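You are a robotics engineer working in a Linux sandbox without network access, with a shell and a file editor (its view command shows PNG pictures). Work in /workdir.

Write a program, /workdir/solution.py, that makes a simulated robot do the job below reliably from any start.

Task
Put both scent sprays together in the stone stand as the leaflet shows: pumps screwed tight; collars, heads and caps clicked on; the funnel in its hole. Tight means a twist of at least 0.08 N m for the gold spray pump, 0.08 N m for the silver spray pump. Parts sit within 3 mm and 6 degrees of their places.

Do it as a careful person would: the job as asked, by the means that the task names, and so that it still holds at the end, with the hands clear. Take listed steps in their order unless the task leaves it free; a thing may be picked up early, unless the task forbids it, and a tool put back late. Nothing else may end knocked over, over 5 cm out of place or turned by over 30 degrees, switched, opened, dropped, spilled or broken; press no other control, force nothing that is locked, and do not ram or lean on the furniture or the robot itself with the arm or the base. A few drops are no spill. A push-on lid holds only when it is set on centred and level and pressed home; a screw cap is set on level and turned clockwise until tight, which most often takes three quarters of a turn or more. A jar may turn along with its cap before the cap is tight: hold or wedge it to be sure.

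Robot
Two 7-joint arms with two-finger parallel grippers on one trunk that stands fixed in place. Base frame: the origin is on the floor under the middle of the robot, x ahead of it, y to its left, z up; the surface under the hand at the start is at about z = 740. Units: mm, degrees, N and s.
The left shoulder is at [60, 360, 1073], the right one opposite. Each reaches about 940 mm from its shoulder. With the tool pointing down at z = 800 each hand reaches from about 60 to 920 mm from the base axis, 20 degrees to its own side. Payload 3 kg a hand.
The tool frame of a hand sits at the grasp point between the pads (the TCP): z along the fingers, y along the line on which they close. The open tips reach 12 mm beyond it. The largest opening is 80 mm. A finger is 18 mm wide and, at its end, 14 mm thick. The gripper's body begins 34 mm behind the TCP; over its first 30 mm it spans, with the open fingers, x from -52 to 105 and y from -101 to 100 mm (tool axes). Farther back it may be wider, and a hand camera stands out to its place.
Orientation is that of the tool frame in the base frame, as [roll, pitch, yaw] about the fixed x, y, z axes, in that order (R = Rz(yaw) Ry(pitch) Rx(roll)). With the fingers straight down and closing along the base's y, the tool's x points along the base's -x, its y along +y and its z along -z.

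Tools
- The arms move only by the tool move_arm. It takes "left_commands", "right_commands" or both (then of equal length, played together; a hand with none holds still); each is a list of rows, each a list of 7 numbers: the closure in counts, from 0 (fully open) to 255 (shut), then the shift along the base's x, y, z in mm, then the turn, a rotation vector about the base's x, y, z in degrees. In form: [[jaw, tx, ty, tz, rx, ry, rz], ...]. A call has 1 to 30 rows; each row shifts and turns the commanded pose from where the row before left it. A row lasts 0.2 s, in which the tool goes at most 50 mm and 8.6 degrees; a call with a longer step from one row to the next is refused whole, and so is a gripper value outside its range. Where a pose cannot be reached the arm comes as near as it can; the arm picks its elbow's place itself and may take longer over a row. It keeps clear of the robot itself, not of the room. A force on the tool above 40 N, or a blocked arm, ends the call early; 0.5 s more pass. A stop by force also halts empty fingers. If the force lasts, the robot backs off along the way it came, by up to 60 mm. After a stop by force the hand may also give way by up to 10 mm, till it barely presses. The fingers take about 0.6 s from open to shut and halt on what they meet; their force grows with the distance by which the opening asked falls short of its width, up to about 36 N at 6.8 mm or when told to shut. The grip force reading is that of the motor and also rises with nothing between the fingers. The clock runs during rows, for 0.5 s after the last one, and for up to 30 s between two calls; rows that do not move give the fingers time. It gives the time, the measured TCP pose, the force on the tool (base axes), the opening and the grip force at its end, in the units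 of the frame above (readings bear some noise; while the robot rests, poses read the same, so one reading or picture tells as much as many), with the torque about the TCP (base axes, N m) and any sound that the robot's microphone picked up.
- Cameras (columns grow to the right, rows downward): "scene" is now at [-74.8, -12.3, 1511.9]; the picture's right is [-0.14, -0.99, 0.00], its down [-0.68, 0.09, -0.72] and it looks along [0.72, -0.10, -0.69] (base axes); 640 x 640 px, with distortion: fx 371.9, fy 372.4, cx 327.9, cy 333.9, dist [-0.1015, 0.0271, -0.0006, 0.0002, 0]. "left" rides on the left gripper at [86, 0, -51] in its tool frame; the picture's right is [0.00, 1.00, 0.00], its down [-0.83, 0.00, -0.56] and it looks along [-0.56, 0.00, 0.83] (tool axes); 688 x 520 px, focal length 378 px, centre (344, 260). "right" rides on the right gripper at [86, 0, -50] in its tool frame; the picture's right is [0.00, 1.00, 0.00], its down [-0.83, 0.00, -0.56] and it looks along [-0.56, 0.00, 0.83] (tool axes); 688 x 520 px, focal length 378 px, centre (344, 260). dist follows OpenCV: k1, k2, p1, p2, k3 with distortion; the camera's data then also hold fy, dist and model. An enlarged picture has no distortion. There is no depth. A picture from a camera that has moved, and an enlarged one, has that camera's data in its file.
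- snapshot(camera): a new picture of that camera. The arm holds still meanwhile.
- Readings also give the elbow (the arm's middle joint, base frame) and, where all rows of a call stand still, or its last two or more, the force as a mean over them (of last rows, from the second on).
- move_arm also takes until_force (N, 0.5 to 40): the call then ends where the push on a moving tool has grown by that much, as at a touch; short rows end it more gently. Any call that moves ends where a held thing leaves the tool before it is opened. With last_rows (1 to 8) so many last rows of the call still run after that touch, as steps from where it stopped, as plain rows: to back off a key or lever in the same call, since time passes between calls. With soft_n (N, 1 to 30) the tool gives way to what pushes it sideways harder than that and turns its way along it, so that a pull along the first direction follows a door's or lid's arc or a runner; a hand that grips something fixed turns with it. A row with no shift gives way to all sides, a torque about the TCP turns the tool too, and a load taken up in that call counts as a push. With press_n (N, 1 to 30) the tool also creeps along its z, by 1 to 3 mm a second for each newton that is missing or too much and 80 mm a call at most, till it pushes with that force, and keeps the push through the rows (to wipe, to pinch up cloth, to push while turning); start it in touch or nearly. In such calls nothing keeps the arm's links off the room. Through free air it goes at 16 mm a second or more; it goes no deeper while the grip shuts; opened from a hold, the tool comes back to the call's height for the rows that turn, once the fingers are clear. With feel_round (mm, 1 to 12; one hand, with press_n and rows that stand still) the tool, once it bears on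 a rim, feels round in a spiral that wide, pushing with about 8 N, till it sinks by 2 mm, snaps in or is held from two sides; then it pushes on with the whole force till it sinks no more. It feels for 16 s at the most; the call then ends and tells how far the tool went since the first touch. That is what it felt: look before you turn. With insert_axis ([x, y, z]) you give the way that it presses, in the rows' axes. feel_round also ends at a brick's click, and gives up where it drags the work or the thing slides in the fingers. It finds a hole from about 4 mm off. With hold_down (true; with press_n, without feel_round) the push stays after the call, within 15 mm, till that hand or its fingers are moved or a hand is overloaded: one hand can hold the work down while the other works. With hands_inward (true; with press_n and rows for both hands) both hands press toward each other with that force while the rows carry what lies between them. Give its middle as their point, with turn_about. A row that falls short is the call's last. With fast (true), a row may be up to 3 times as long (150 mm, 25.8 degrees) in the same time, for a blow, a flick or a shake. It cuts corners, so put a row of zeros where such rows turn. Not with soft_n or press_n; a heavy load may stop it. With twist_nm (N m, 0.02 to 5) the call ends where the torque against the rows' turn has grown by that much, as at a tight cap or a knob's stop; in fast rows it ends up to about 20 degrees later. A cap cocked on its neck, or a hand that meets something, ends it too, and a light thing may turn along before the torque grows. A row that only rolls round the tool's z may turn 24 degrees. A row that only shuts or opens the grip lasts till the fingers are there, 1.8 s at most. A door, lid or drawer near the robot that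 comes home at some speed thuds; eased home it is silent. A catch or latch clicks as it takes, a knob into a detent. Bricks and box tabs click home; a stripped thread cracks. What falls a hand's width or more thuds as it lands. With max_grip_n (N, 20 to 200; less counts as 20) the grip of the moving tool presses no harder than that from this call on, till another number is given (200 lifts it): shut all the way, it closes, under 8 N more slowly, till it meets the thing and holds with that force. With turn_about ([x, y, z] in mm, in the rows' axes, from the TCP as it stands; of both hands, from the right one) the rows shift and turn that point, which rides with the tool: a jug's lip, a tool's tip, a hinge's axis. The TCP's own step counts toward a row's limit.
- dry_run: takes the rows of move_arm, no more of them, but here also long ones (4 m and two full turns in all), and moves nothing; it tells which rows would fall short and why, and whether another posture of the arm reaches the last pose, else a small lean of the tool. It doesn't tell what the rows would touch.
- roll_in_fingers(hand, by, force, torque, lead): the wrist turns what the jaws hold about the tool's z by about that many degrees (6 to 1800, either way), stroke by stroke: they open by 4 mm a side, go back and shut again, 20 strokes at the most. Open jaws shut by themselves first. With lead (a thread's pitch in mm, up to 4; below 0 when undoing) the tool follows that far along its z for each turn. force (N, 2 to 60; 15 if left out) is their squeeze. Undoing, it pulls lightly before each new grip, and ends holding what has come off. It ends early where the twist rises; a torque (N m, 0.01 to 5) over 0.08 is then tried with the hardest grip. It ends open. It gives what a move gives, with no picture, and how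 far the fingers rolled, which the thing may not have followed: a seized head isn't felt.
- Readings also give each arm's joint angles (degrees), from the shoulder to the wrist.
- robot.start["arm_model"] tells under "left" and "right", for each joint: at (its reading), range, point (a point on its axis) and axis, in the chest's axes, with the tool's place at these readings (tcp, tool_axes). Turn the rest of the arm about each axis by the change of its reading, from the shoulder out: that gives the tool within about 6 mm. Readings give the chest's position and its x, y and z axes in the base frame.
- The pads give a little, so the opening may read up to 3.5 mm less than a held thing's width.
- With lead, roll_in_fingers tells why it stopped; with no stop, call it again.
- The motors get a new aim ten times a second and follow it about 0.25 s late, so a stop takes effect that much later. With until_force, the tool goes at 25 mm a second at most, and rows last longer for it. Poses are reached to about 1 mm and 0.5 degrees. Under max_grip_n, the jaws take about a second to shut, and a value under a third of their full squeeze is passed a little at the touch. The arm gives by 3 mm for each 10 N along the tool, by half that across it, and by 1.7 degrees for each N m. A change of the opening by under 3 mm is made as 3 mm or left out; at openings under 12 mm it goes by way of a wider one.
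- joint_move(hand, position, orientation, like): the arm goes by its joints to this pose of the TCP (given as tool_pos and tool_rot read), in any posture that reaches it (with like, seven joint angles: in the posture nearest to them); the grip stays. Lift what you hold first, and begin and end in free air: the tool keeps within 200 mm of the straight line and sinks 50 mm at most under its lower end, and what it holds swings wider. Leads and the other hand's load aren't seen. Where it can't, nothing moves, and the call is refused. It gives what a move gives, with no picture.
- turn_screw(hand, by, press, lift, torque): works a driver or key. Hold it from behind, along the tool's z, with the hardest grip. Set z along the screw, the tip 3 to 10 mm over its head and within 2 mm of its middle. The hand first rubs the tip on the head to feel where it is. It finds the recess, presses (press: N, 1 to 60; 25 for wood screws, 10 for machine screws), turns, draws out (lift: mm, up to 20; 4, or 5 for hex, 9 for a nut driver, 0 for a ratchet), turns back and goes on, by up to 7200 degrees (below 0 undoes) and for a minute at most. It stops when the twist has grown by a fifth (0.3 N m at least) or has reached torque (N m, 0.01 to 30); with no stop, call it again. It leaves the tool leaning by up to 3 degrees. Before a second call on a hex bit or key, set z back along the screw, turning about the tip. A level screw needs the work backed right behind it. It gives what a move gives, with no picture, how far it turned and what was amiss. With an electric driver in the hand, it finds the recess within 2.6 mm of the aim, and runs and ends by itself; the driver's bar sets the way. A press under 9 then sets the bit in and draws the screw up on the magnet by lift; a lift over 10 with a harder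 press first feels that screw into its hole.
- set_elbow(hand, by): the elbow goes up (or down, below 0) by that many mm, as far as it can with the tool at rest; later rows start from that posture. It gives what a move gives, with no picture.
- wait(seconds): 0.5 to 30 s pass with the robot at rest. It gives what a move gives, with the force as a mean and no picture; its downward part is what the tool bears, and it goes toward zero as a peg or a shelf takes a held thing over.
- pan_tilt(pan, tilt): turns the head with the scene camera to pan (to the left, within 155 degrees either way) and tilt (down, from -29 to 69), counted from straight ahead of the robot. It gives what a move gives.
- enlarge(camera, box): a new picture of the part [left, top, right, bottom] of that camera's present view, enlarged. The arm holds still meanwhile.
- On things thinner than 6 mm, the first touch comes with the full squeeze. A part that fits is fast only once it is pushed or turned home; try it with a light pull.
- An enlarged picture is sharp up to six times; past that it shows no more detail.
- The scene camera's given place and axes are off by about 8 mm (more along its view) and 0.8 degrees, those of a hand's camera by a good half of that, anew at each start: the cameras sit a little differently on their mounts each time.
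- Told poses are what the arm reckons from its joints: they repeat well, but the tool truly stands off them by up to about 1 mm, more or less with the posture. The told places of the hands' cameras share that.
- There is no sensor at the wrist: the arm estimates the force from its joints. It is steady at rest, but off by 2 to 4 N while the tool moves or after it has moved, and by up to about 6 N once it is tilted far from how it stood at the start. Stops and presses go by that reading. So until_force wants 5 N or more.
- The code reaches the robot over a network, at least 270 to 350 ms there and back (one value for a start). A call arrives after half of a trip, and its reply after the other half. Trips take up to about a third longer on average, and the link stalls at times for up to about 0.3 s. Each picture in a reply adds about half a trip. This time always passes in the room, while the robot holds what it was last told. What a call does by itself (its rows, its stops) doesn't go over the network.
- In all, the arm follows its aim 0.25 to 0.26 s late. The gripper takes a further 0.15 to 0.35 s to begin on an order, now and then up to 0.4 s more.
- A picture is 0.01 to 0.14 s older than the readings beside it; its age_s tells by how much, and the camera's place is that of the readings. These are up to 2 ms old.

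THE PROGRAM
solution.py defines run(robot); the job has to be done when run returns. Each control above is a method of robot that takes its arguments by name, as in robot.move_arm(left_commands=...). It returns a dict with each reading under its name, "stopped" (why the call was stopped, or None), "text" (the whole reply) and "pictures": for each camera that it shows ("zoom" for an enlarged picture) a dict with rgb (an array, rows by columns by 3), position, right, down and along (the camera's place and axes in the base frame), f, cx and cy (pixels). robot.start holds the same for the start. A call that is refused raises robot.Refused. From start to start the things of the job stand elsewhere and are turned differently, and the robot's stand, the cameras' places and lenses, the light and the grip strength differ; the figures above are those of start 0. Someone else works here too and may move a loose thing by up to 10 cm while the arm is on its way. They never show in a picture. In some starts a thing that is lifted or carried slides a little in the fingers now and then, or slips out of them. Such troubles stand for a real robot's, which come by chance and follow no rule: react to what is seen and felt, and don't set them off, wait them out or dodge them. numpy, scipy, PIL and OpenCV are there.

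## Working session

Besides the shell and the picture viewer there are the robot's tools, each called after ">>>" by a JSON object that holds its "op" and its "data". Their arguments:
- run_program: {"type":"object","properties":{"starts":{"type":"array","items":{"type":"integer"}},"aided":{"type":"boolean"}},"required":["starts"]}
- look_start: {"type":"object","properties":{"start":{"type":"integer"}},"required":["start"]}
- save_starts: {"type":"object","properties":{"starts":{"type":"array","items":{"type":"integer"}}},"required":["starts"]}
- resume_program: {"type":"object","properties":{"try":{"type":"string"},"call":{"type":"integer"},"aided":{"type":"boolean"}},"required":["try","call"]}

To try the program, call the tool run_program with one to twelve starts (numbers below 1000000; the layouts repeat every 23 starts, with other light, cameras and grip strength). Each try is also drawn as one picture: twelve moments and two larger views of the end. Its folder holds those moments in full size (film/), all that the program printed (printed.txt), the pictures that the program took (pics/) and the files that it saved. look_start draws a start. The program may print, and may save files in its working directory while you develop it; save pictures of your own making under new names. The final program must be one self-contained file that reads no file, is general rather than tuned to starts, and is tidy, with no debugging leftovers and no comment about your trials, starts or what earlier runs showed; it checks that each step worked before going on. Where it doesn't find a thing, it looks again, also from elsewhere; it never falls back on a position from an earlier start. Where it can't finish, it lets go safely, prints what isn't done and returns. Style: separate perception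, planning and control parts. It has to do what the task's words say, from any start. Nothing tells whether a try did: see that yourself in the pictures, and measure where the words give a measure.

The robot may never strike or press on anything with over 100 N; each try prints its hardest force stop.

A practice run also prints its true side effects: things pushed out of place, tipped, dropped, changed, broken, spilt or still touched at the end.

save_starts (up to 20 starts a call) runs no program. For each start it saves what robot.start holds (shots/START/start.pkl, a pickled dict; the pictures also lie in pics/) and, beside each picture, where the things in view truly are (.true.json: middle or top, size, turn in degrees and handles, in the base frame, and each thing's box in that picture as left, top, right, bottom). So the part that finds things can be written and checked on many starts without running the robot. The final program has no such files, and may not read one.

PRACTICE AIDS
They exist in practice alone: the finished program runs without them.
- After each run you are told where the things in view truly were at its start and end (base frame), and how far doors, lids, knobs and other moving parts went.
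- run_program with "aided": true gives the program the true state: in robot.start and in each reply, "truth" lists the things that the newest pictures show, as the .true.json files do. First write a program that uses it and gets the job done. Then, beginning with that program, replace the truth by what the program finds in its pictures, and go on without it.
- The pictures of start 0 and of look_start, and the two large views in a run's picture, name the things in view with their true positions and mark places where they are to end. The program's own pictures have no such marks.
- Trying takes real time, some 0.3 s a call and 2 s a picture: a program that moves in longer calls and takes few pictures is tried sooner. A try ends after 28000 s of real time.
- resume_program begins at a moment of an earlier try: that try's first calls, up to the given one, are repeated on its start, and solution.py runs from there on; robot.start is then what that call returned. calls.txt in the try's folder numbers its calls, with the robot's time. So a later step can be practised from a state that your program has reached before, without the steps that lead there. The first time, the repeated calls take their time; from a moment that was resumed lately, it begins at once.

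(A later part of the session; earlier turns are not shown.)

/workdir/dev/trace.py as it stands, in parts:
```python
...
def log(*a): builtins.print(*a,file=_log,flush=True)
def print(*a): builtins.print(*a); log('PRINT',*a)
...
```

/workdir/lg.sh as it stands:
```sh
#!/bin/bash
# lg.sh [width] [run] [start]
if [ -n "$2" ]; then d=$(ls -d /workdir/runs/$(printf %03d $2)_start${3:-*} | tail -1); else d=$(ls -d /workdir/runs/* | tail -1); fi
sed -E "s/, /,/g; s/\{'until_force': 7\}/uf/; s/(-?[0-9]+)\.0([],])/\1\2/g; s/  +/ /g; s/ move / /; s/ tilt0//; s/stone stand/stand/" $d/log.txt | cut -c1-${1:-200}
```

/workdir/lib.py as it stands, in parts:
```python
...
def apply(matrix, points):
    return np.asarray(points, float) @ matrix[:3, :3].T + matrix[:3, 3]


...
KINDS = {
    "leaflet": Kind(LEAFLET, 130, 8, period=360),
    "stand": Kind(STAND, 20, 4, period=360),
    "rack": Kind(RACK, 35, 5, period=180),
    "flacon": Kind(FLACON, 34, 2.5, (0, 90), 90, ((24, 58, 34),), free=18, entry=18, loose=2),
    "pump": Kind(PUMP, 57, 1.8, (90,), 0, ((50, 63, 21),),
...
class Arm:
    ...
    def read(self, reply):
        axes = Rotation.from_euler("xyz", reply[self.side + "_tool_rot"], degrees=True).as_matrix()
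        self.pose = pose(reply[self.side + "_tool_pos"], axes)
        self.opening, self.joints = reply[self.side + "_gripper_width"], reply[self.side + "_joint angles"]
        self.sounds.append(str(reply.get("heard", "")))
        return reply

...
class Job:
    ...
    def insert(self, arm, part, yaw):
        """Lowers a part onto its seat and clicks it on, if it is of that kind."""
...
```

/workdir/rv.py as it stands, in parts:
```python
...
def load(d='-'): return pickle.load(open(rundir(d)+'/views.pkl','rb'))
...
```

View /workdir/tmp/m1.png

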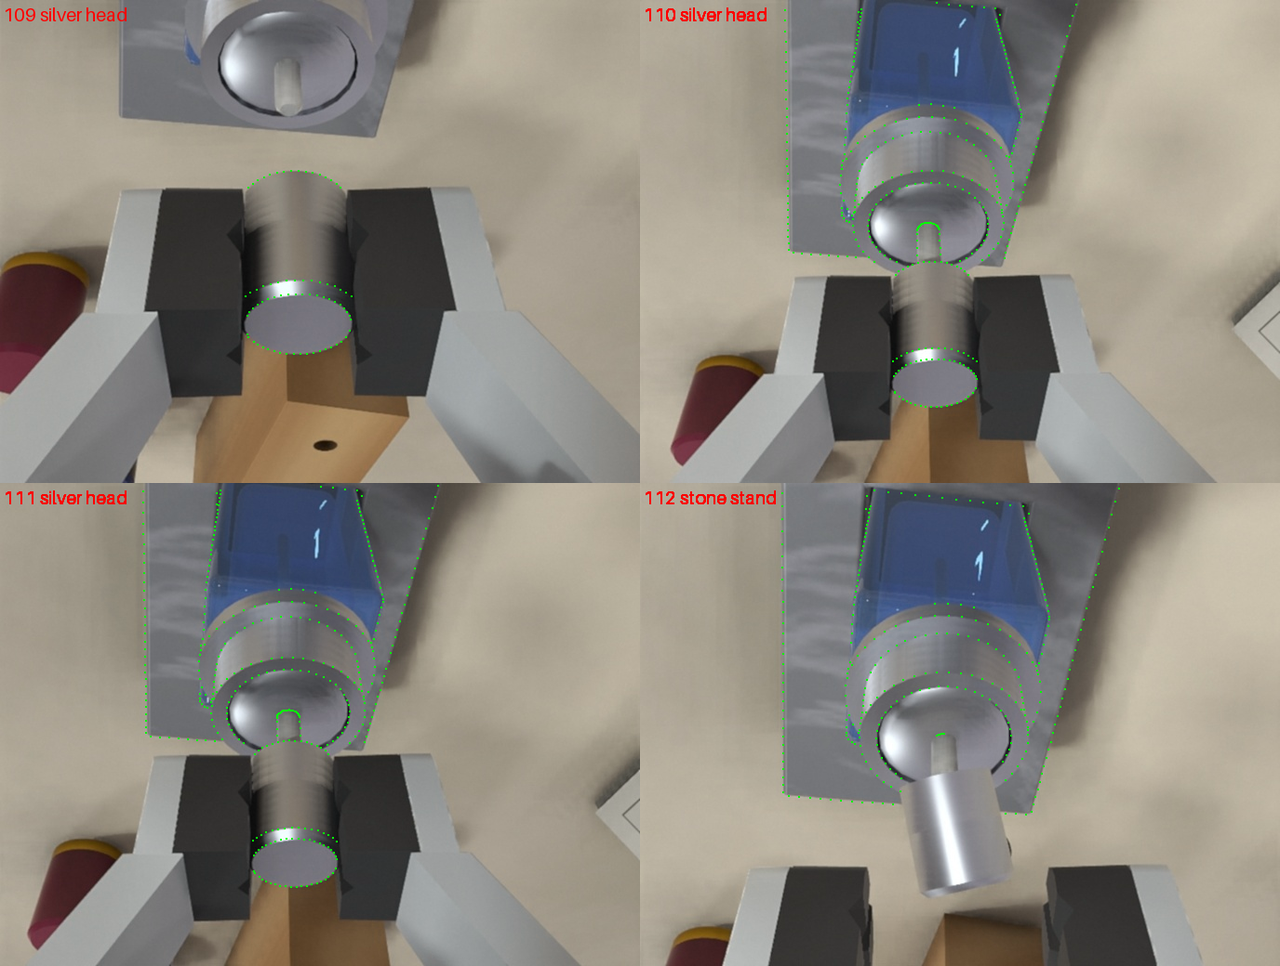

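View /workdir/tmp/m.png

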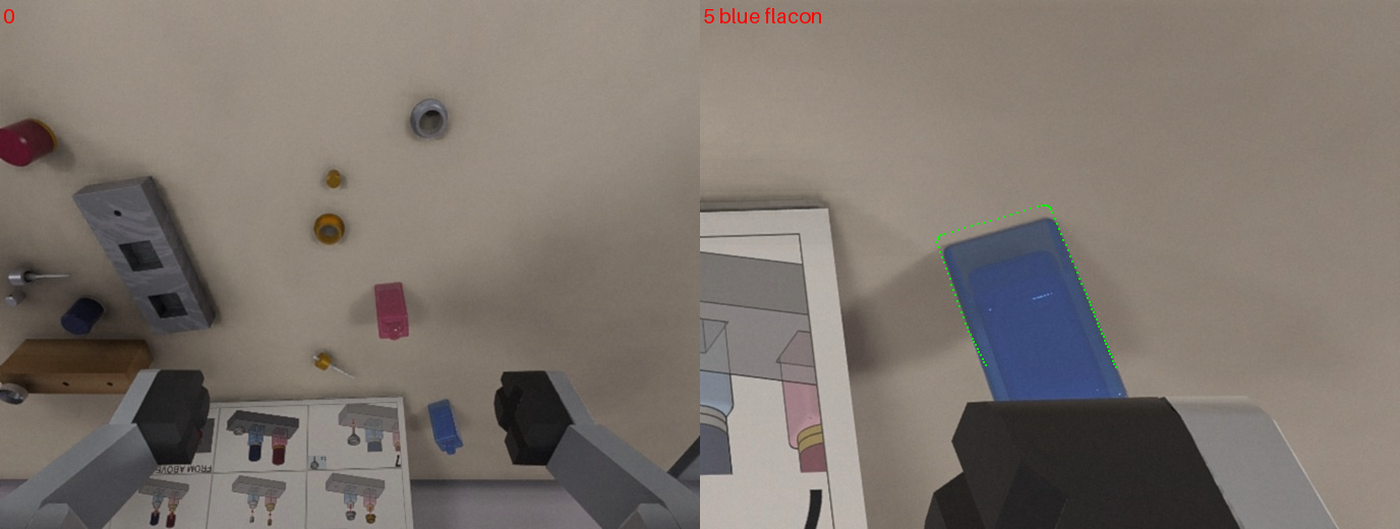

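```bash
cd /workdir && cat > tmp/ins.py <<'EOF'
import re,sys,glob,numpy as np
kind=sys.argv[1]
for run in sys.argv[2:]:
  for d in sorted(glob.glob(f'/workdir/runs/{int(run):03d}_*')):
    L=open(d+'/log.txt').read().split('\n'); cur=None
    for i,l in enumerate(L):
        m=re.match(r'== line_up (\w+) (.*?) (-?[\d.]+) (\S+) (\S+)',l)
        if m: cur=m if kind in m[2] else None
        if l.startswith('=='): 
            if not m: cur=None
            continue
        if cur and l.startswith(' seat') and re.search(r'\d+x j255 \[0.0, 0.0, -',L[i+1]):
            miss=np.array(re.search(r'miss \[(.*?)\]',l)[1].split(),float)
            j=i
            while '->' not in L[j]: j-=1
            P=lambda s:np.array(eval(re.search(r'-> (\[.*?\])',s)[1]))
            p0=P(L[j]); yaw=np.radians(float(cur[3])); fw=np.array([np.cos(yaw),np.sin(yaw)]); sd=np.array([-fw[1],fw[0]])
            f=lambda v:f"{v[:2]@fw:+.1f},{v[:2]@sd:+.1f},{v[2]:.1f}"
            out=f"{d.split('/')[-1].replace('_start',':')[1:]:6} {cur[2][0]}{cur[1][0]} y{float(cur[3]):4.0f} [{f(miss)}]"
            for s in L[i+1:i+9]:
                if 'j255' not in s: break
                tag=re.search(r"press_n': (\d+)",s); tag=('p'+tag[1]+('f' if 'feel' in s else '')) if tag else 'lo'
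                if tag=='p2': continue
                out+=f" {tag}[{f(miss+P(s)-p0)}]"+('S' if 'snap' in s else '')+('!' if 'limit at' in s else '')
            print(out)
EOF
python3 tmp/ins.py head 26 27 28
```

```text
26:1   gl y -60 [+0.2,+0.3,9.6] lo[+0.4,+0.3,5.5] p18[+1.0,+0.5,3.6] p30[+1.7,+0.9,-1.3]S
26:1   sr y  75 [+0.2,+0.3,11.3] lo[+0.2,+0.3,7.7] p18[+0.6,-0.3,5.2] p30[+0.9,-1.0,2.4]S
26:11  gl y -60 [+0.1,+0.2,9.7] lo[+0.1,+0.2,5.7] p18[+1.0,+0.6,4.2] p30[+2.0,+1.0,-1.0]S
26:11  sl y -75 [-0.2,-0.1,9.8] lo[-0.4,+0.3,6.9] p18[-0.1,+1.6,4.2] p30[+0.2,+1.5,1.4]S
26:5   gl y -90 [+0.2,-0.1,11.4] lo[+0.5,+0.5,5.6] p18[+0.6,+0.9,0.8]S p30[+1.5,+1.1,-1.6]
26:5   sl y -90 [+0.1,-0.2,10.1] lo[+0.4,+0.1,5.2] p18[+1.4,+0.6,0.7]S p30[+1.8,+1.1,-2.4]
26:6   gl y -60 [-0.3,-0.3,10.2] lo[+0.0,+0.1,5.7] p18[+1.2,+1.0,3.5] p30[+1.4,+1.1,0.5]S
26:6   sl y -60 [-0.1,+0.2,9.8] lo[-0.1,+0.3,6.0] p18[+0.2,+0.5,3.7] p30[+0.8,+1.4,1.1]S
27:10  gl y -60 [-0.0,-0.4,10.8] lo[+0.5,-0.1,5.1] p18[+0.3,+0.3,0.5]S p30[+0.6,+0.7,0.3]
27:10  sl y -60 [+0.3,-0.2,9.6] lo[+0.7,+0.7,5.4] p18[+1.3,+1.0,0.4]S p30[+1.8,+0.8,-1.5]
27:12  gl y -75 [-0.2,-0.3,10.0] lo[+0.0,+0.0,6.4] p18[+1.0,+1.1,4.1] p30[+1.9,+0.9,-1.3]S
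27:12  sr y  75 [+0.2,-0.4,10.0] lo[-0.0,+0.1,6.5] p18[+0.6,-1.3,3.9] p30[+1.5,-2.4,0.7]S
27:13  gl y -45 [+0.1,+0.1,10.1] lo[+0.2,+0.0,6.1] p18[+1.6,+0.3,4.3] p30[+1.9,+0.2,-2.3]S
27:13  sl y -45 [+0.2,+0.4,9.9] lo[+0.7,+0.6,5.8] p18[+1.3,+1.1,3.0] p30[+2.2,+1.0,-3.2]S
27:14  gl y -75 [-0.2,-0.1,9.9] lo[+0.4,+0.2,6.3] p18[+0.9,+0.7,4.2] p30[+1.4,+1.0,0.5]S
27:14  sr y  75 [-0.3,+0.0,10.6] lo[-0.5,-0.3,5.7] p18[+1.8,-0.7,-0.3]S p30[+2.1,-0.9,-4.1]
27:15  gl y -60 [-0.8,-0.0,9.4] lo[-0.3,+0.6,5.3] p18[-0.0,+0.9,0.7]S p30[+0.9,+1.8,-1.6]
27:15  sl y -60 [-0.3,+0.0,10.4] lo[-0.4,+0.3,5.9] p18[+0.2,+1.1,2.3] p30[+1.1,+2.1,0.8]S
27:7   gl y -75 [-0.2,+0.2,10.1] lo[-0.2,+0.5,5.7] p18[+0.3,+0.4,1.0]S p30[+1.2,+1.2,-1.3]
27:7   sl y -75 [+0.3,+0.2,10.2] lo[-0.2,+0.6,6.0] p18[+0.5,+0.3,1.4]S p30[+1.3,+0.4,-1.0]
27:9   gl y -60 [-0.1,-0.3,10.9] lo[+0.3,-0.2,5.8] p18[+0.8,+0.6,3.7] p30[+1.0,+1.0,0.7]S
27:9   sl y -60 [+0.0,+0.4,10.8] lo[-0.2,+0.1,5.9] p18[+0.9,+0.6,2.7] p30[+1.6,+1.1,0.1]S
28:16  gl y -45 [+0.3,-0.1,9.9] lo[+0.1,-0.3,5.6] p18[+1.6,+0.3,3.0] p30[+2.2,+0.1,-3.3]S
28:16  sl y -75 [+0.4,-0.0,10.0] lo[+0.5,+0.1,5.9] p18[+1.1,+0.9,0.1]S p30[+2.1,+1.2,-3.1]
28:17  gl y -60 [-0.2,-0.1,10.2] lo[+0.0,+0.1,6.5] p18[+1.2,+1.3,4.2] p30[+2.2,+2.3,-0.8]S!
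28:17  sl y -60 [-0.1,-0.2,9.5] lo[-0.3,-0.5,5.6] p18[+0.7,+0.7,0.8]S p30[+0.9,+0.4,-3.1]
28:18  gr y  75 [-0.1,-0.1,11.0] lo[+0.2,-0.2,5.2] p18[+0.8,-0.9,0.8]S p30[+1.7,-1.5,0.8]
28:18  sl y -75 [-0.1,-0.1,10.1] lo[+0.1,+0.4,5.1] p18[+0.7,+1.3,0.2]S p30[+1.3,+1.9,0.2]
28:19  gr y  90 [+0.1,+0.1,9.9] lo[+0.0,-0.2,5.6] p18[+0.5,-0.9,0.7]S p30[+1.5,-1.5,0.7]
28:19  sl y -75 [+0.2,-0.4,9.7] lo[+0.2,+0.3,6.4] p18[+0.8,+1.0,3.6] p30[+1.2,+1.1,0.1]S
28:32  gl y -60 [+0.1,+0.2,10.2] lo[+0.1,+0.5,5.3] p18[+0.8,+0.9,0.5]S p30[+1.5,+1.2,-3.3]
28:32  sl y -60 [-0.3,-0.2,10.3] lo[+0.2,+0.3,6.3] p18[+0.8,+1.4,4.1] p30[+1.9,+1.6,1.1]S
28:34  gl y -60 [+0.3,+0.1,10.0] lo[-0.2,+0.2,5.1] p18[+1.1,+0.2,0.3]S p30[+1.9,+0.5,-4.4]
28:34  sl y -75 [-0.2,+0.2,10.1] lo[+0.8,+0.6,8.5] p8[+1.0,+1.1,8.2] p10f[+2.6,+2.6,7.8] p18[+3.2,+2.4,7.4] p30[+6.4,+2.6,2.4]
28:8   gl y -30 [+0.2,-0.3,10.6] lo[+0.1,+0.1,5.9] p18[+0.7,+0.4,4.0] p30[+2.0,+0.4,-0.1]S
28:8   sl y -75 [-0.1,+0.1,10.0] lo[+0.4,+0.7,5.8] p18[+0.7,+1.2,1.6]S p30[+1.5,+2.2,1.6]
```

```bash
cd /workdir && python3 tmp/ins.py collar 27 28; echo; python3 tmp/ins.py cap 27 28
```

```text
27:10  gl y -60 [-0.0,+0.2,18.1] lo[+0.2,-0.1,8.4] p8[+0.3,+0.0,8.2] p10f[-0.3,+0.4,1.4] p18[+0.7,+0.7,0.4] p30[+0.5,+0.4,-1.5]S
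27:10  sl y -60 [-0.1,+0.1,17.7] lo[-0.6,+0.4,2.0] p18[-0.4,+0.9,0.2]S p30[+0.3,+0.5,-2.0]
27:12  gl y -75 [-0.4,+0.6,18.4] lo[-0.7,+0.3,12.3] p8[-0.1,+0.5,1.8] p18[+0.2,+0.4,-0.4]S p30[+0.9,+0.5,-2.0]
27:12  sl y -45 [-0.2,-0.2,18.0] lo[+0.6,+0.0,1.4] p18[+1.3,+0.2,0.8] p30[+1.7,-0.0,-1.6]S
27:13  gl y -45 [-0.3,-0.6,17.9] lo[+0.0,-0.3,14.9] p8[+0.0,-0.3,4.2] p10f[+3.3,+1.6,2.1] p18[+4.2,+1.3,1.9] p30[+5.0,+0.6,0.5]S
27:13  sl y -60 [-0.1,-0.3,18.3] lo[+0.3,-0.1,2.0] p18[+2.0,+0.2,1.4] p30[+1.8,+0.6,-1.0]S
27:14  gl y -75 [+0.4,+0.0,18.1] lo[+0.8,+0.1,12.6] p8[+0.3,+0.0,1.9] p18[+0.5,+0.5,0.2]S p30[+0.9,+0.4,-0.1]
27:14  sl y -75 [+0.1,+0.4,18.4] lo[-0.2,+0.3,2.1] p18[+0.1,+0.5,0.8]S p30[+0.8,+0.5,-1.1]
27:15  gl y-150 [-0.1,+0.1,17.8] lo[-1.4,+0.3,2.0] p18[-1.5,+0.6,1.5] p30[-1.8,+1.0,-0.9]S
27:15  sl y -45 [-0.0,-0.7,18.0] lo[+0.3,+0.3,2.2] p18[+1.0,+0.4,0.7]S p30[+1.5,+0.3,-0.4]
27:7   gl y -75 [-0.2,+0.2,17.7] lo[+0.2,-0.2,15.7] p8[+0.4,-0.4,3.6] p18[-0.2,+0.3,1.3]S p30[+0.2,+0.3,-0.3]
27:7   sl y -75 [-0.3,-0.1,18.1] lo[-0.1,+0.1,2.4] p18[+0.6,+0.3,1.6] p30[+0.8,+0.3,-2.0]S
27:9   gl y -60 [+0.2,+0.1,17.7] lo[+0.6,+0.7,1.7] p18[+0.5,+0.9,0.3]S p30[+1.7,+1.2,-1.8]
27:9   sl y -60 [-0.1,-0.1,18.2] lo[-0.0,+0.5,2.2] p18[+0.9,+1.0,1.7] p30[+1.3,+0.9,-1.3]S
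28:16  gl y -30 [+0.3,+0.0,18.2] lo[+0.5,+0.5,3.1] p18[+0.6,-0.1,0.6]S p30[+1.5,-0.3,-1.1]
28:16  sl y -60 [+0.1,-0.4,18.3] lo[+0.2,+0.4,1.3] p18[+0.6,+0.5,0.4]S p30[+0.8,+0.7,-1.0]
28:17  gl y -60 [+0.1,-0.1,17.3] lo[-0.1,+0.8,1.6] p18[+0.4,+0.5,-0.6]S p30[+1.0,+0.8,-0.9]
28:17  sl y -60 [+0.2,-0.2,17.9] lo[+0.1,+0.7,2.0] p18[+0.9,+1.0,-0.3] p30[+0.7,+0.8,-1.5]S
28:18  gl y -75 [-0.2,+0.2,17.6] lo[+0.6,+0.1,2.0] p18[+1.2,+0.8,0.7]S p30[+2.0,+0.6,-0.9]
28:18  sl y -75 [-0.3,+0.3,18.1] lo[-0.1,+0.8,1.8] p18[+0.9,+0.9,0.2]S p30[+1.4,+1.1,-1.4]
28:19  gr y  90 [-0.4,-0.2,17.6] lo[+0.6,-0.4,14.6] p8[+0.0,-0.5,8.1] p10f[-0.0,+0.0,1.4] p18[+0.8,-0.5,0.0]S p30[+1.0,-0.7,-1.0]
28:19  sl y -90 [-0.2,+0.0,17.5] lo[+0.1,+0.3,7.8] p8[+0.2,+0.8,1.6] p18[+1.0,+1.0,-0.4] p30[+1.2,+0.6,-2.2]S
28:32  gl y -60 [+0.4,+0.2,17.1] lo[+0.6,+0.4,1.5] p18[+1.2,+1.0,-1.9]S p30[+1.7,+1.3,-2.0]
28:32  sl y -60 [-0.1,+0.3,18.5] lo[+0.0,+0.4,1.4] p18[+1.6,+1.0,-2.8]S p30[+2.1,+1.2,-2.9]
28:34  gl y -60 [+0.4,-0.1,17.4] lo[+0.7,+0.2,1.5] p18[+1.7,+0.4,-0.8]S p30[+1.9,+0.3,-1.1]
28:34  sl y -60 [-0.1,-0.1,18.0] lo[+0.2,-0.1,8.3] p8[+0.6,+0.3,1.4] p18[+1.3,+0.6,-1.3]S p30[+1.7,+0.8,-1.4]
28:8   gl y-165 [+0.1,+0.0,17.7] lo[-0.9,+0.0,2.3] p18[-1.6,+0.9,1.9] p30[-1.7,+0.8,0.1]S
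28:8   sl y -60 [-0.3,+0.1,17.6] lo[+0.3,+0.3,1.8] p18[+0.9,+0.8,1.4] p30[+1.4,+0.6,-1.2]S

27:10  rr y  60 [+0.2,+0.1,13.9] lo[+0.9,-0.7,11.5] p8[+0.8,-0.7,11.4] p10f[+3.1,-0.1,11.6] lo[+3.3,+0.9,11.7]
27:10  rr y  60 [+0.0,-0.3,13.8] lo[+0.1,+0.1,2.2] p18[+0.1,-0.0,0.7]S p30[+1.0,-0.1,0.7]
27:10  bl y -60 [-0.7,-0.6,14.2] lo[+0.3,-0.2,2.0] p18[+0.4,+0.2,0.6]S p30[+0.9,+0.2,0.6]
27:12  rr y  75 [-0.2,-0.2,14.3] lo[+0.1,-0.3,2.4] p18[+1.0,-0.8,1.9] p30[+1.3,-0.7,0.9]S
27:12  br y  90 [+0.2,-0.2,14.2] lo[+0.0,-0.4,1.4] p18[+0.6,-0.7,-0.1]S p30[+0.9,-1.1,-0.4]
27:13  rl y -45 [-0.2,+0.2,14.2] lo[-0.3,+0.4,1.7] p18[+0.7,+0.5,1.3] p30[+1.8,+0.2,0.4]S
27:13  bl y -45 [-0.0,-0.0,13.6] lo[+0.7,-0.0,1.7] p18[+1.1,+0.1,0.3]S p30[+1.6,+0.3,0.2]
27:14  rl y -75 [-0.2,-0.2,14.2] lo[+0.6,+0.5,2.5] p18[+1.0,+0.5,2.2] p30[+0.8,+0.4,1.0]S
27:14  br y  75 [-0.1,+0.4,13.9] lo[+0.2,-0.2,1.7] p18[+0.8,-0.6,1.4] p30[+1.0,-0.4,0.5]S
27:15  rl y  45 [+0.2,+0.0,13.9] lo[+0.2,-0.2,12.0] p8[+0.3,-0.3,11.9] p10f[-0.4,+0.3,2.5] p18[-0.4,-0.3,1.8] p30[-0.4,-0.4,0.9]S
27:15  bl y -60 [+0.3,-0.1,14.2] lo[+0.6,+0.2,12.3] p8[+0.8,+0.4,12.2] p10f[+1.7,+3.2,12.6] lo[+1.4,+3.7,12.3]
27:15  bl y -60 [+0.4,-0.3,14.6] lo[+0.9,-0.1,11.5] p8[+1.1,+0.2,11.4] p10f[-0.1,-0.6,2.5] p18[+0.5,+0.0,1.2] p30[+0.9,+0.3,1.1]
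27:7   rr y  90 [-0.3,-0.0,13.2] lo[-0.1,+0.1,2.1] p18[+0.7,-0.5,1.7] p30[+1.1,-0.5,0.6]S
27:7   br y  75 [+0.2,+0.1,14.8] lo[-0.2,-0.3,2.0] p18[+1.1,-0.4,1.4] p30[+1.5,-0.3,0.5]S
27:9   rl y -60 [+0.2,-0.2,14.1] lo[+0.3,-0.2,11.7] p8[+0.6,+0.1,11.5] p10f[+1.2,+0.5,2.5] p18[+1.9,+0.7,1.4] p30[+2.2,+0.7,1.3]
27:9   br y  45 [-1.1,+0.2,14.5] lo[+0.1,+0.2,1.5] p18[+0.3,-0.3,0.0]S p30[+1.3,+0.0,-0.1]
28:16  rr y  30 [+0.1,-0.2,13.2] lo[+0.5,-0.7,10.9] p8[+0.7,-0.1,2.0] p18[+1.7,-0.7,1.1] p30[+2.4,-0.5,0.7]S
28:16  br y  60 [-0.4,+0.2,13.9] lo[+0.1,-0.2,1.1] p18[+0.9,-0.3,-0.2]S p30[+1.5,-0.3,-0.2]
28:17  rl y -45 [-0.3,-0.1,14.0] lo[-0.2,+0.2,1.7] p18[+0.8,+0.9,1.3] p30[+0.8,+0.9,0.3]S
28:17  bl y -60 [+0.0,+0.0,14.4] lo[+0.1,+0.6,2.3] p18[+0.3,+0.8,1.8] p30[+0.8,+1.3,0.6]S
28:18  rl y -60 [+0.2,-0.4,13.8] lo[+0.7,-0.3,12.1] p8[+0.9,-0.3,11.9] p10f[+0.7,-0.9,2.3] p18[+1.4,-0.4,1.0]S p30[+1.8,-0.1,0.8]
28:18  br y  60 [-0.1,-0.3,13.3] lo[+0.8,-0.1,1.7] p18[+1.2,-0.2,0.4]S p30[+1.9,+0.1,0.2]
28:19  rl y -75 [-0.3,-0.0,13.9] lo[+0.1,+0.5,1.9] p18[+0.3,+0.8,1.5] p30[+0.8,+0.7,0.7]S
28:19  bl y -75 [+0.3,-0.2,13.2] lo[+0.4,+0.1,1.8] p18[+0.2,+0.3,0.3]S p30[+0.4,+0.5,0.3]
28:32  rl y -60 [-0.2,+0.2,13.9] lo[+0.1,+0.6,1.6] p18[+0.1,+0.3,0.3]S p30[+1.1,+1.0,0.4]
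28:32  bl y -60 [-0.1,+0.2,14.0] lo[-0.4,+0.2,1.3] p18[-0.1,+0.4,-0.1]S p30[+0.7,+0.8,-0.3]
28:8   rl y -30 [+0.0,-0.4,13.7] lo[-0.0,-0.6,11.3] p8[-0.3,-0.6,3.2] p18[-0.0,-0.2,0.9]S p30[+0.3,-0.3,0.8]
28:8   br y  45 [-0.0,-0.1,14.0] lo[+0.5,-0.2,1.0] p18[+0.8,-0.1,-0.2]S p30[+2.3,+0.2,-0.4]
```

```bash
cd /workdir && python3 tmp/ins.py pump 28; echo; python3 tmp/ins.py flacon 28; echo; python3 tmp/ins.py funnel 27 28; ./lg.sh 400 28 19 | grep -E "PRINT|^== (app|set|find|look)|plan " | cut -c1-100 | awk '/boxed_in/{c=1} c' | grep -v "^plan.* seat slant" | head -60
```

```text
28:16  gl y -90 [-0.2,+0.2,23.0] lo[-0.0,+0.1,10.1] p8[+0.3,-0.1,4.7]
28:16  sr y 135 [-0.4,+0.1,23.0] lo[-0.6,+0.0,4.9]
28:17  gl y  45 [-0.4,-0.2,22.9] lo[-0.6,-0.4,5.4]
28:17  sl y -90 [+0.2,+0.4,22.6] lo[-0.2,+0.5,5.0]
28:18  gr y 105 [+0.3,+0.0,23.1] lo[-0.3,+0.1,5.6]
28:18  sl y -90 [+0.1,+0.3,22.6] lo[+0.3,+0.4,10.4] p8[+0.4,+0.8,10.4] p10f[-1.3,+1.6,5.1]
28:19  gl y -90 [-0.3,-0.0,23.2] lo[-0.1,-0.0,5.0]
28:19  sr y -15 [+8.5,-0.4,25.3] lo[+7.0,+0.1,10.9] p8[+7.1,+0.4,10.7] p10f[+6.6,+0.9,9.5] p10f[+4.0,-0.1,9.4]
28:32  gl y -90 [-0.2,-0.0,22.7] lo[-0.7,+0.4,10.5] p8[-0.7,+0.4,10.4] p10f[-0.1,-2.0,5.1]
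28:32  sl y -90 [+0.0,+0.3,23.3] lo[+0.2,+0.1,5.3]
28:34  gl y -90 [+0.4,+0.0,23.3] lo[+0.6,-0.3,5.6]
28:34  sl y  45 [+0.3,+0.2,22.6] lo[+0.4,+0.4,10.7] p8[+0.3,+0.1,5.5]
28:8   gl y -90 [+0.2,-0.3,23.3] lo[+0.8,-0.2,5.8]
28:8   sr y  90 [-0.0,+0.5,22.8] lo[-0.3,-0.2,5.5]

28:16  pl y  -6 [-0.4,-0.1,20.8] lo[+0.5,-0.3,0.8]
28:16  bl y  -6 [-0.2,+0.4,21.3] lo[+0.3,+0.3,1.0]
28:17  pl y  -4 [-0.3,+0.0,20.9] lo[-0.2,+0.1,0.6]
28:17  bl y -94 [+0.2,+0.1,21.2] lo[+0.3,+1.0,0.6]
28:18  pl y -87 [-0.2,+0.1,21.7] lo[+0.5,+1.0,1.2]
28:18  bl y -87 [+0.1,+0.1,21.5] lo[+0.4,+0.7,0.6]
28:19  pr y  80 [+0.3,-0.0,21.1] lo[-0.2,-0.2,1.4]
28:19  bl y -10 [+0.0,-0.2,21.1] lo[+0.3,-0.5,0.2]
28:32  pl y -64 [-0.0,-0.0,20.9] lo[+0.2,+0.2,0.3]
28:32  bl y-154 [-0.2,-0.1,20.8] lo[+0.5,+0.2,0.3]
28:34  pl y -82 [-0.3,+0.1,21.3] lo[+0.0,-0.2,0.0]
28:34  bl y   8 [+0.2,+0.1,21.0] lo[+1.2,-0.4,0.6]
28:37  pl y -81 [+0.2,-0.2,21.0] lo[+0.7,-0.1,1.1]
28:8   pl y -99 [-0.3,+0.2,21.0] lo[-1.0,+0.1,0.5]
28:8   bl y  -9 [-0.1,+0.1,20.6] lo[+0.3,-0.2,0.9]

27:10  fl y  15 [-0.0,-0.4,18.3] lo[+0.4,-0.5,16.1] p8[+0.6,-0.6,16.0] p10f[-0.3,-1.8,1.0]
27:12  fr y -30 [+0.4,-0.2,18.4] lo[+0.3,+0.1,0.2]
27:13  fr y 180 [+2.2,-0.5,16.5] lo[+1.6,-0.1,0.6]
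27:14  fr y 150 [-0.3,-0.0,17.9] lo[-0.0,+0.6,-0.2]
27:15  fl y -60 [+0.2,+0.2,18.2] lo[-0.6,+0.5,0.8]
27:7   fr y 135 [+0.4,+0.1,17.4] lo[+0.4,+0.8,-0.6]
27:9   fl y-105 [+0.1,-0.2,18.4] lo[-0.7,+0.2,0.2]
28:16  fr y 150 [+0.3,+0.2,17.8] lo[+0.7,+0.3,-1.2]
28:17  fl y -90 [-0.1,-0.1,18.4] lo[-0.6,+0.2,15.2] p8[-1.6,+0.4,-0.3]
28:18  fr y 135 [-4.1,+0.0,20.6] lo[-3.9,+0.0,20.6] p8[-4.1,-0.8,20.6] p10f[-7.0,-0.3,4.1] p10f[-7.0,+1.1,4.3]
28:19  fr y 135 [-4.1,+0.1,20.6] lo[-4.5,-0.1,2.9] p8[-4.5,-0.1,2.9] p10f[-5.8,+1.8,2.7]
28:32  fl y-105 [+0.3,-0.1,18.3] lo[-0.6,+0.3,0.4]
28:8   fr y 150 [-0.3,-0.3,17.5] lo[-0.3,-0.3,13.2] p8[-0.4,-0.5,13.1] p10f[+3.6,+2.3,-2.4]
```

```bash
cd /workdir && ./lg.sh 400 28 18 | sed -E 's/ q\[[^]]*\]//' | awk '/== deliver (left|right) funnel/{c++} c>=1' | head -48 | cut -c1-170; echo; ./lg.sh 400 28 19 | sed -E 's/ q\[[^]]*\]//' | awk '/== deliver (left|right) silver pump/{c++} c>=1' | head -50 | cut -c1-170
```

```text
== deliver right funnel
plan funnel: right seat slant -15.3 o[-7.39 0.05 30.84] c0.0 start None end [667.8 118.1 782.7 135. -15.2] 
 [950] r 6x j255 [0,0,84.8,0,0,0] -> [785.1,-274.8,898.1] F[0,-0.4,-0.9] w29.3 
 [954] r 11x j255 [-117.3,392.9,0.6,-0.1,0,-14.9] -> [667.7,118,899.6] F[-0.2,0.1,-1.4] w29.3 
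 track stand v136 s0.69 moved 0.9 [672.5,47.5,740.8] lean 0.1 hd 92.6 T[672,48] [740,766] 
 held funnel v137 s0.46 True o[-8.13 0.08 30.36] slant -16.8 spin 0.0 T[667,117] [866,905] tilt4 
== line_up right funnel 135.0 18 0.5
 [963] r 25x j255 [1,0.2,-98.4,-0.8,-1.1,-0.1] uf -> [667.9,118.7,802.6] F[-0.9,1.3,-0.9] w29.3 
 held funnel v138 s0.46 True o[-1.7 -0.17 29.17] slant -11.0 spin 0.0 T[667,118] [769,807] tilt4 
 seat v138 s0.68 [0.68 0.64 0.64 0.68] True goal [669.33 117.49 751.19] miss [ 3.41 -3.38 22.96] lean 5.6 
 [966] r 2x j255 [-1.4,1.4,-4.4,3.9,4,0.4] uf -> [666,120.4,798.1] F[-0.2,1.3,-0.6] w29.3 
 held funnel v139 s0.45 True o[-8.24 -0.09 30.54] slant -16.5 spin 0.0 T[665,120] [764,804] tilt6 
 seat v139 s0.68 [0.68 0.6 0.61 0.68] True goal [668.51 117.92 750.46] miss [-4.05 4.06 16.09] lean 5.4 
 [968] r 1x j255 [1.9,-2,2,-3.7,-3.9,-0.1] uf -> [667.7,117.4,800.6] F[-0.5,2.1,-1.5] w29.3 
 held funnel v140 s0.43 True o[-5.13 -0.13 29.93] slant -14.1 spin 0.0 T[667,117] [767,805] tilt4 
 seat v140 s0.68 [0.68 0.63 0.63 0.68] True goal [669.12 116.71 751.43] miss [ 1.36 -1.83 19.03] lean 2.8 
 [971] r 1x j255 [-0.1,0.4,-0.4,1.9,2,-0] uf -> [667.9,118.3,799.5] F[0.5,1.3,-1.7] w29.3 
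 held funnel v141 s0.48 True o[-2.61 -0.25 29.38] slant -11.6 spin 0.0 T[667,118] [766,805] tilt4 
 seat v141 s0.64 [0.67 0.61 0.61 0.64] True goal [668.7 117.91 750.06] miss [ 2.47 -2.53 20.27] lean 2.0 
 [974] r 1x j255 [-1.7,1.8,-2.1,1.4,1.4,-0] uf -> [666.3,119.8,798.1] F[0.1,0.5,-0.9] w29.3 
 held funnel v142 s0.44 True o[ 1.5 -0.21 28.22] slant -8.4 spin 0.0 T[665,120] [764,804] tilt5 
 seat v142 s0.65 [0.67 0.6 0.6 0.65] True goal [668.66 117.86 750.1 ] miss [ 2.86 -2.87 20.64] lean 3.2 
 [977] r 16x j255 [0,0,-22.1,0,0,0] uf -> [666.2,119.9,798.1] F[-0.3,0.9,-0.5] w29.3 STOP UF 
 [979] r 5x j255 [0,0,0,0,0,0] {'press_n': 8} -> [666.9,120.3,798.1] F[-0.8,-1.1,6.7] w29.3 
 [989] r 8x j255 [0,0,0,0,0,0] {'press_n': 10,'feel_round': 2.5} -> [668.6,117.9,781.6] F[-1.4,-1,2.8] w29.0 STOP it sank and bears again,or is held from two sides {'the 
 [996] r 8x j255 [0,0,0,0,0,0] {'press_n': 10,'feel_round': 2.5} -> [667.6,116.9,781.8] F[-1.4,-1,-1] w29.0 STOP it sank and bears again,or is held from two sides {'the r
 [997] r 1x j131 [0,0,0,0,0,0] -> [667.7,117,781.9] F[-1,-0.4,-1.3] w39.1 
 [999] r 4x j131 [0,0,29.6,0,0,0] -> [667.7,117,811.1] F[-0.1,0.5,-1.6] w39.1 
 [1000] r 1x j255 [0,0,0,0,0,0] -> [667.7,117.1,811.2] F[-0.1,0.6,-1.4] w0.0 
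 [1002] r 1x j131 [0,0,0,0,0,0] -> [667.7,117.1,811.2] F[-0.2,0.6,-1.4] w38.9 
== inspect right funnel
 seat v143 s0.67 [0.66 0.62 0.62 0.67] True goal [667.96 116.83 750.32] miss [ 4.85 -5.09 4.37] lean 3.9 
 seated funnel v143 s0.64 True [ 0.15 -0.76 0.35] T[668,117] [749,787] tilt2 
 [1006] r 5x j131 [0,0,68.7,0,0,0] -> [668,116.7,880.1] F[-0.7,0.2,-0.9] w38.9 
 [1011] r 21x j0 [-288,-636.7,169.9,6.3,-2.5,-145.2] -> [379.2,-519.2,1049.8] F[-1,0.3,-0.7] w80.0 
PRINT Both sprays are put together.
END real 1071 cpu 92 calls 525 views 144

== deliver right silver pump
plan silver pump: right seat slant 45.2 o[39.67 -0.05 46.09] c0.0 start None end [487. 155.4 824.8 -15. 45.3] 
 [441] r 10x j255 [0,0,143,0,0,0] -> [475.3,-157.5,898.1] F[0.8,-1.5,-0.6] w20.0 
 [447] r 24x j255 [11.7,312.9,0.7,55.4,-43,-134.3] -> [487.2,154.8,898.1] F[0.3,-1.6,0.1] w19.6 
 track stand v63 s0.66 moved 2.24 [511.5,150.2,738.8] lean 0.0 hd 170.5 T[511,151] [740,766] 
 held silver pump v64 s0.58 True o[36.94 -0.03 49.45] slant 41.8 spin 0.0 T[494,153] [837,911] tilt3 
plan silver pump: right seat slant 41.8 o[36.94 -0.03 49.45] c0.0 start None end [488.5 154.6 825.9 -15. 41.8] 
 [450] r 1x j255 [1.3,-0.2,1.8,0.9,3.3,-0.2] -> [487.9,154.3,900.2] F[0,-0.6,-0.4] w19.6 
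 track stand v65 s0.62 moved 0.52 [512,150.1,738.7] lean 0.0 hd 170.3 T[511,151] [740,766] 
 held silver pump v66 s0.58 True o[36.68 -0.01 49.65] slant 41.7 spin 0.0 T[493,153] [839,912] tilt1 
== line_up right silver pump -15.0 64 1.0
 [453] r 4x j255 [0.9,0.3,-14.5,0.1,0.2,0.4] uf -> [488.9,154.4,886] F[1,-1.2,1.8] w19.6 
 held silver pump v67 s0.63 True o[36.61 -0. 49.67] slant 41.8 spin 0.0 T[494,153] [824,897] tilt1 
 seat v67 s0.65 [0.67 0.65 0.65 0.65] True goal [494.38 152.73 760.63] miss [ 0.14 0.59 63.93] lean 0.4 
== line_up right silver pump -15.0 23 0.5
 [457] r 11x j255 [-0.1,-0.2,-40.9,-0.4,0,-0.1] uf -> [489.3,155.1,844.7] F[1.5,-2.4,2.2] w19.6 
 held silver pump v68 s0.58 True o[37.06 0.06 49.42] slant 41.9 spin 0.0 T[494,154] [783,857] tilt1 
 seat v68 s0.71 [0.66 0.68 0.68 0.71] True goal [493.64 152.92 761.17] miss [ 0.32 0.67 21.95] lean 0.5 
 [459] r 1x j255 [-0.5,-0.4,0.5,0.2,-0.6,-0] uf -> [489.1,153.6,845.2] F[2.8,-2.3,1.7] w19.6 
 held silver pump v69 s0.54 True o[36.54 0.03 49.68] slant 41.9 spin 0.0 T[494,152] [784,857] 
 seat v69 s0.73 [0.64 0.69 0.69 0.73] True goal [493.82 152.69 761.13] miss [ 1.38 -0.7 22.72] lean 0.3 
 [461] r 1x j255 [-0.5,0.3,0.2,0.1,0.3,0] uf -> [487.5,155.1,845.3] F[0.8,-1.5,1.4] w19.6 
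 held silver pump v70 s0.60 True o[42.42 -0. 47.07] slant 41.4 spin 0.0 T[493,154] [784,857] 
 seat v70 s0.72 [0.66 0.69 0.69 0.72] True goal [493.36 153.1 761.24] miss [-5.67 1.95 20.7 ] lean 0.8 
 [463] r 2x j255 [6.6,-2.2,2.3,0.2,0.8,0] uf -> [494.5,152.9,847.7] F[-0.7,-2.3,1.4] w19.6 
 held silver pump v71 s0.53 True o[46.39 0.04 45.05] slant 41.8 spin 0.0 T[500,152] [786,859] tilt1 
 seat v71 s0.68 [0.55 0.63 0.63 0.68] True goal [494.19 152.88 761.76] miss [-4.67 1.64 21.49] lean 0.7 
 [466] r 2x j255 [4,-1.2,1.6,-0.4,-0.6,-0.1] uf -> [497.4,151.7,849.4] F[-3.2,-2.1,1.5] w20.0 
 held silver pump v72 s0.59 True o[36.27 0. 50.15] slant 41.5 spin 0.0 T[502,151] [788,862] tilt3 
 seat v72 s0.66 [0.52 0.47 0.56 0.66] True goal [494.9 152.47 762.51] miss [ 8.07 -2.58 25.27] lean 0.3 
 [470] r 19x j255 [0,0,-26.8,0,0,0] uf -> [496.1,152.6,835] F[-2,-0.6,1.7] w19.6 STOP UF 
 [472] r 5x j255 [0,0,0,0,0,0] {'press_n': 8} -> [496.3,152.8,834.8] F[-3.7,-1.1,9.3] w19.6 
 [489] r 8x j255 [0,0,0,0,0,0] {'press_n': 10,'feel_round': 2.5} -> [495.9,153.4,833.6] F[-0.9,-0.2,6.6] w19.6 {'the right tool went since the first touch': [-0.4,0.6,-1.
 [506] r 8x j255 [0,0,0,0,0,0] {'press_n': 10,'feel_round': 2.5} -> [493.2,153.1,833.5] F[0.8,0.2,6.9] w19.6 {'the right tool went since the first touch': [-2.8,-0.3,-0.5
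 [508] r 1x j161 [0,0,0,0,0,0] -> [493.5,152.7,833.5] F[2.1,-1.5,0] w29.6 
 [509] r 4x j161 [0,0,31.4,0,0,0] -> [493.3,150.6,861.2] F[0.9,-1.3,1] w29.6 
 [510] r 1x j255 [0,0,0,0,0,0] -> [493.4,150.6,861.1] F[1,-1.4,1.1] w0.0 
 [512] r 1x j161 [0,0,0,0,0,0] -> [493.3,150.7,861.1] F[1,-1.4,1.1] w30.0 
== inspect right silver pump
 seat v73 s0.62 [0.6 0.6 0.6 0.62] True goal [494.39 153.18 760.82] miss [ 4.28 -0.88 9.4 ] lean 0.2 
 seated silver pump v73 s0.60 True [0.19 4.67 0.19] T[493,153] [766,839] 
== approach silver pump 
plan silver pump: right seat slant 0.0 o[ 0. 0. 65.] c1.1 start [494.4 153.2 822.8 90. 0. ] end None 
 [515] r 1x j161 [0,0,7.8,0,0,0] -> [493.1,150.3,868.6] F[0.5,-1,2.8] w30.0 
 [519] r 16x j0 [1.3,2.9,14.9,-22.4,28.5,103.9] -> [495.2,154.1,883.3] F[-1.3,-1.7,0.9] w79.9 
== inspect right silver pump
 seat v74 s0.81 [0.72 0.75 0.75 0.81] True goal [493.26 152.84 760.73] miss [0.06 0.18 4.67] lean 0.2 
 seated silver pump v74 s0.65 True [0.3 5.59 0.08] T[493,153] [766,839] 
 [522] r 1x j140 [0,0,0,0,0,0] -> [495.2,154.1,883.4] F[-1.1,-1.1,0.7] w36.3 
 [523] r 2x j140 [-2.2,-1.3,-22.1,-0.2,0.2,-0.1] -> [492.6,152.6,861.9] F[-0.4,0.2,-0.7] w36.3 
```

```bash
cd /workdir && export OMP_NUM_THREADS=1 && cat > tmp/d10.py <<'EOF'
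import sys,glob; sys.path.insert(0,'/workdir')
import rv, lib as L, numpy as np, collections
np.set_printoptions(precision=1,suppress=True,linewidth=200)
E=collections.defaultdict(list)
for run in sys.argv[1:]:
  for d in sorted(glob.glob(f'/workdir/runs/{int(run):03d}_*')):
    tag=f"{int(run)}:{d.split('start')[-1]}"; V=rv.load(tag); last={}
    for k,r in enumerate(V):
        held=[(n,P) for n,P in r['fits'] if r['world'].get(n,(0,0))[1]==r['side']]
        if not held:
            if not any(c==r['side'] for _,c in r['world'].values()): last={}
            continue
        n,P=held[0]
        if n not in r['truth']: continue
        sh=L.KINDS[n.split()[-1]].shape; T=L.inverse(r['tool'])
        true=L.apply(T,r['truth'][n]['centre']); est=L.apply(T@P,sh.middle); prior=L.apply(T@r['world'][n][0],sh.middle)
        ref=last.get(n,prior); first=n not in last
        eye=L.apply(T,r['cam'][:3,3]); s=true-eye; s[1]=0; s/=np.linalg.norm(s); a=np.array([s[2],0,-s[0]])
        E[n.split()[-1],'first' if first else 'later'].append([(est-true)@s,(est-true)@a,(prior-true)@s,(prior-true)@a])
        if np.linalg.norm(true-ref)>3: print(tag,k,n,'first' if first else '','true move',(true-ref),'down',T[:3,:3]@[0,0,-1],'tilt',r['truth'][n]['tilt'],'err',est-true)
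        last[n]=true
for k in sorted(E):
    a=np.array(E[k]); print(k,len(a),'mean',a.mean(0),'sd',a.std(0),'max',np.abs(a).max(0))
EOF
python3 tmp/d10.py 26 27 28
```

```text
26:11 114 silver head first true move [2.2 1.2 1.9] down [-0. -0.  1.] tilt 0 err [-1.2 -1.2 -2.6]
26:5 59 silver pump first true move [1.9 0.5 2.3] down [-0.9  0.   0.5] tilt 0 err [-0.8 -0.5 -1.1]
26:6 65 silver pump first true move [ 4.   0.7 -2.4] down [-0.9  0.   0.5] tilt 1 err [-0.4 -0.7 -0.6]
27:12 85 silver pump  true move [ 2.  -0.3 -2.3] down [ 0.7 -0.   0.7] tilt 3 err [10.1 -0.4 -5.4]
27:14 77 gold collar first true move [ 1.2 -0.9  3.5] down [ 0. -0.  1.] tilt 0 err [-1.1  0.8 -0.3]
27:15 105 gold head first true move [ 4.6  0.4 -1.5] down [0.4 0.  0.9] tilt 0 err [-2.  -0.4 -0.2]
27:15 176 funnel first true move [4.1 0.3 3.8] down [ 0.5 -0.   0.9] tilt 2 err [-0.7 -0.2 -1.5]
27:8 50 gold pump first true move [ 3.4 -1.4  2. ] down [ 0.9 -0.   0.5] tilt 1 err [-3.1  1.3 -2.3]
27:8 82 pink flacon first true move [2.5 0.  2.4] down [0.7 0.  0.7] tilt 2 err [-2.1 -0.1 -2.7]
27:8 109 pink flacon first true move [3.4 0.1 2.9] down [ 0.7 -0.   0.7] tilt 1 err [-2.7 -0.2 -4. ]
28:8 31 pink flacon first true move [ 1.1 -1.2  3.4] down [0.7 0.  0.7] tilt 1 err [-0.8  1.1 -3.6]
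28:8 55 gold pump first true move [ 2.3 -1.4  1.9] down [0.9 0.  0.5] tilt 0 err [-2.   1.3 -2.4]
('cap', 'first') 34 mean [-0.3 -0.7 -0.  -0.7] sd [0.6 0.8 0.6 0.8] max [1.5 2.1 1.3 2.3]
('cap', 'later') 134 mean [-0.4 -0.8 -0.4 -0.8] sd [0.4 0.8 0.4 0.8] max [1.3 1.9 1.3 1.9]
('collar', 'first') 36 mean [-0.4 -0.8 -0.1 -0.8] sd [0.8 0.7 0.8 0.8] max [3.  2.5 2.5 3.5]
('collar', 'later') 125 mean [-0.4 -0.8 -0.4 -0.8] sd [0.5 0.7 0.6 0.7] max [2.  2.4 2.  2.4]
('flacon', 'first') 43 mean [ 0.4 -0.9  0.9 -0.7] sd [0.8 1.1 0.9 1.1] max [2.3 4.8 2.4 4.4]
('flacon', 'later') 109 mean [ 0.5 -0.9  0.5 -1. ] sd [0.9 0.9 0.9 0.9] max [2.6 4.1 2.7 4.3]
('funnel', 'first') 18 mean [-0.9 -1.1 -0.4 -1.1] sd [1.3 0.9 0.5 1.3] max [5.7 2.2 1.4 5.5]
('funnel', 'later') 67 mean [-0.9 -0.7 -0.9 -0.8] sd [2.  1.  1.5 0.9] max [8.3 2.4 5.4 2.4]
('head', 'first') 36 mean [-0.6 -0.9  0.1 -0.8] sd [0.8 0.7 1.1 0.7] max [2.6 2.8 4.7 2.9]
('head', 'later') 126 mean [-0.5 -0.7 -0.5 -0.7] sd [0.8 0.6 0.8 0.6] max [2.8 1.9 2.7 2.1]
('pump', 'first') 38 mean [ 0.3 -0.9  0.2 -1. ] sd [0.7 1.  1.2 1.1] max [2.3 3.9 4.7 3.9]
('pump', 'later') 193 mean [-0.7 -0.2 -0.5 -0.2] sd [3.1 1.6 2.9 1.5] max [13.2  5.9 13.2  5.2]
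```

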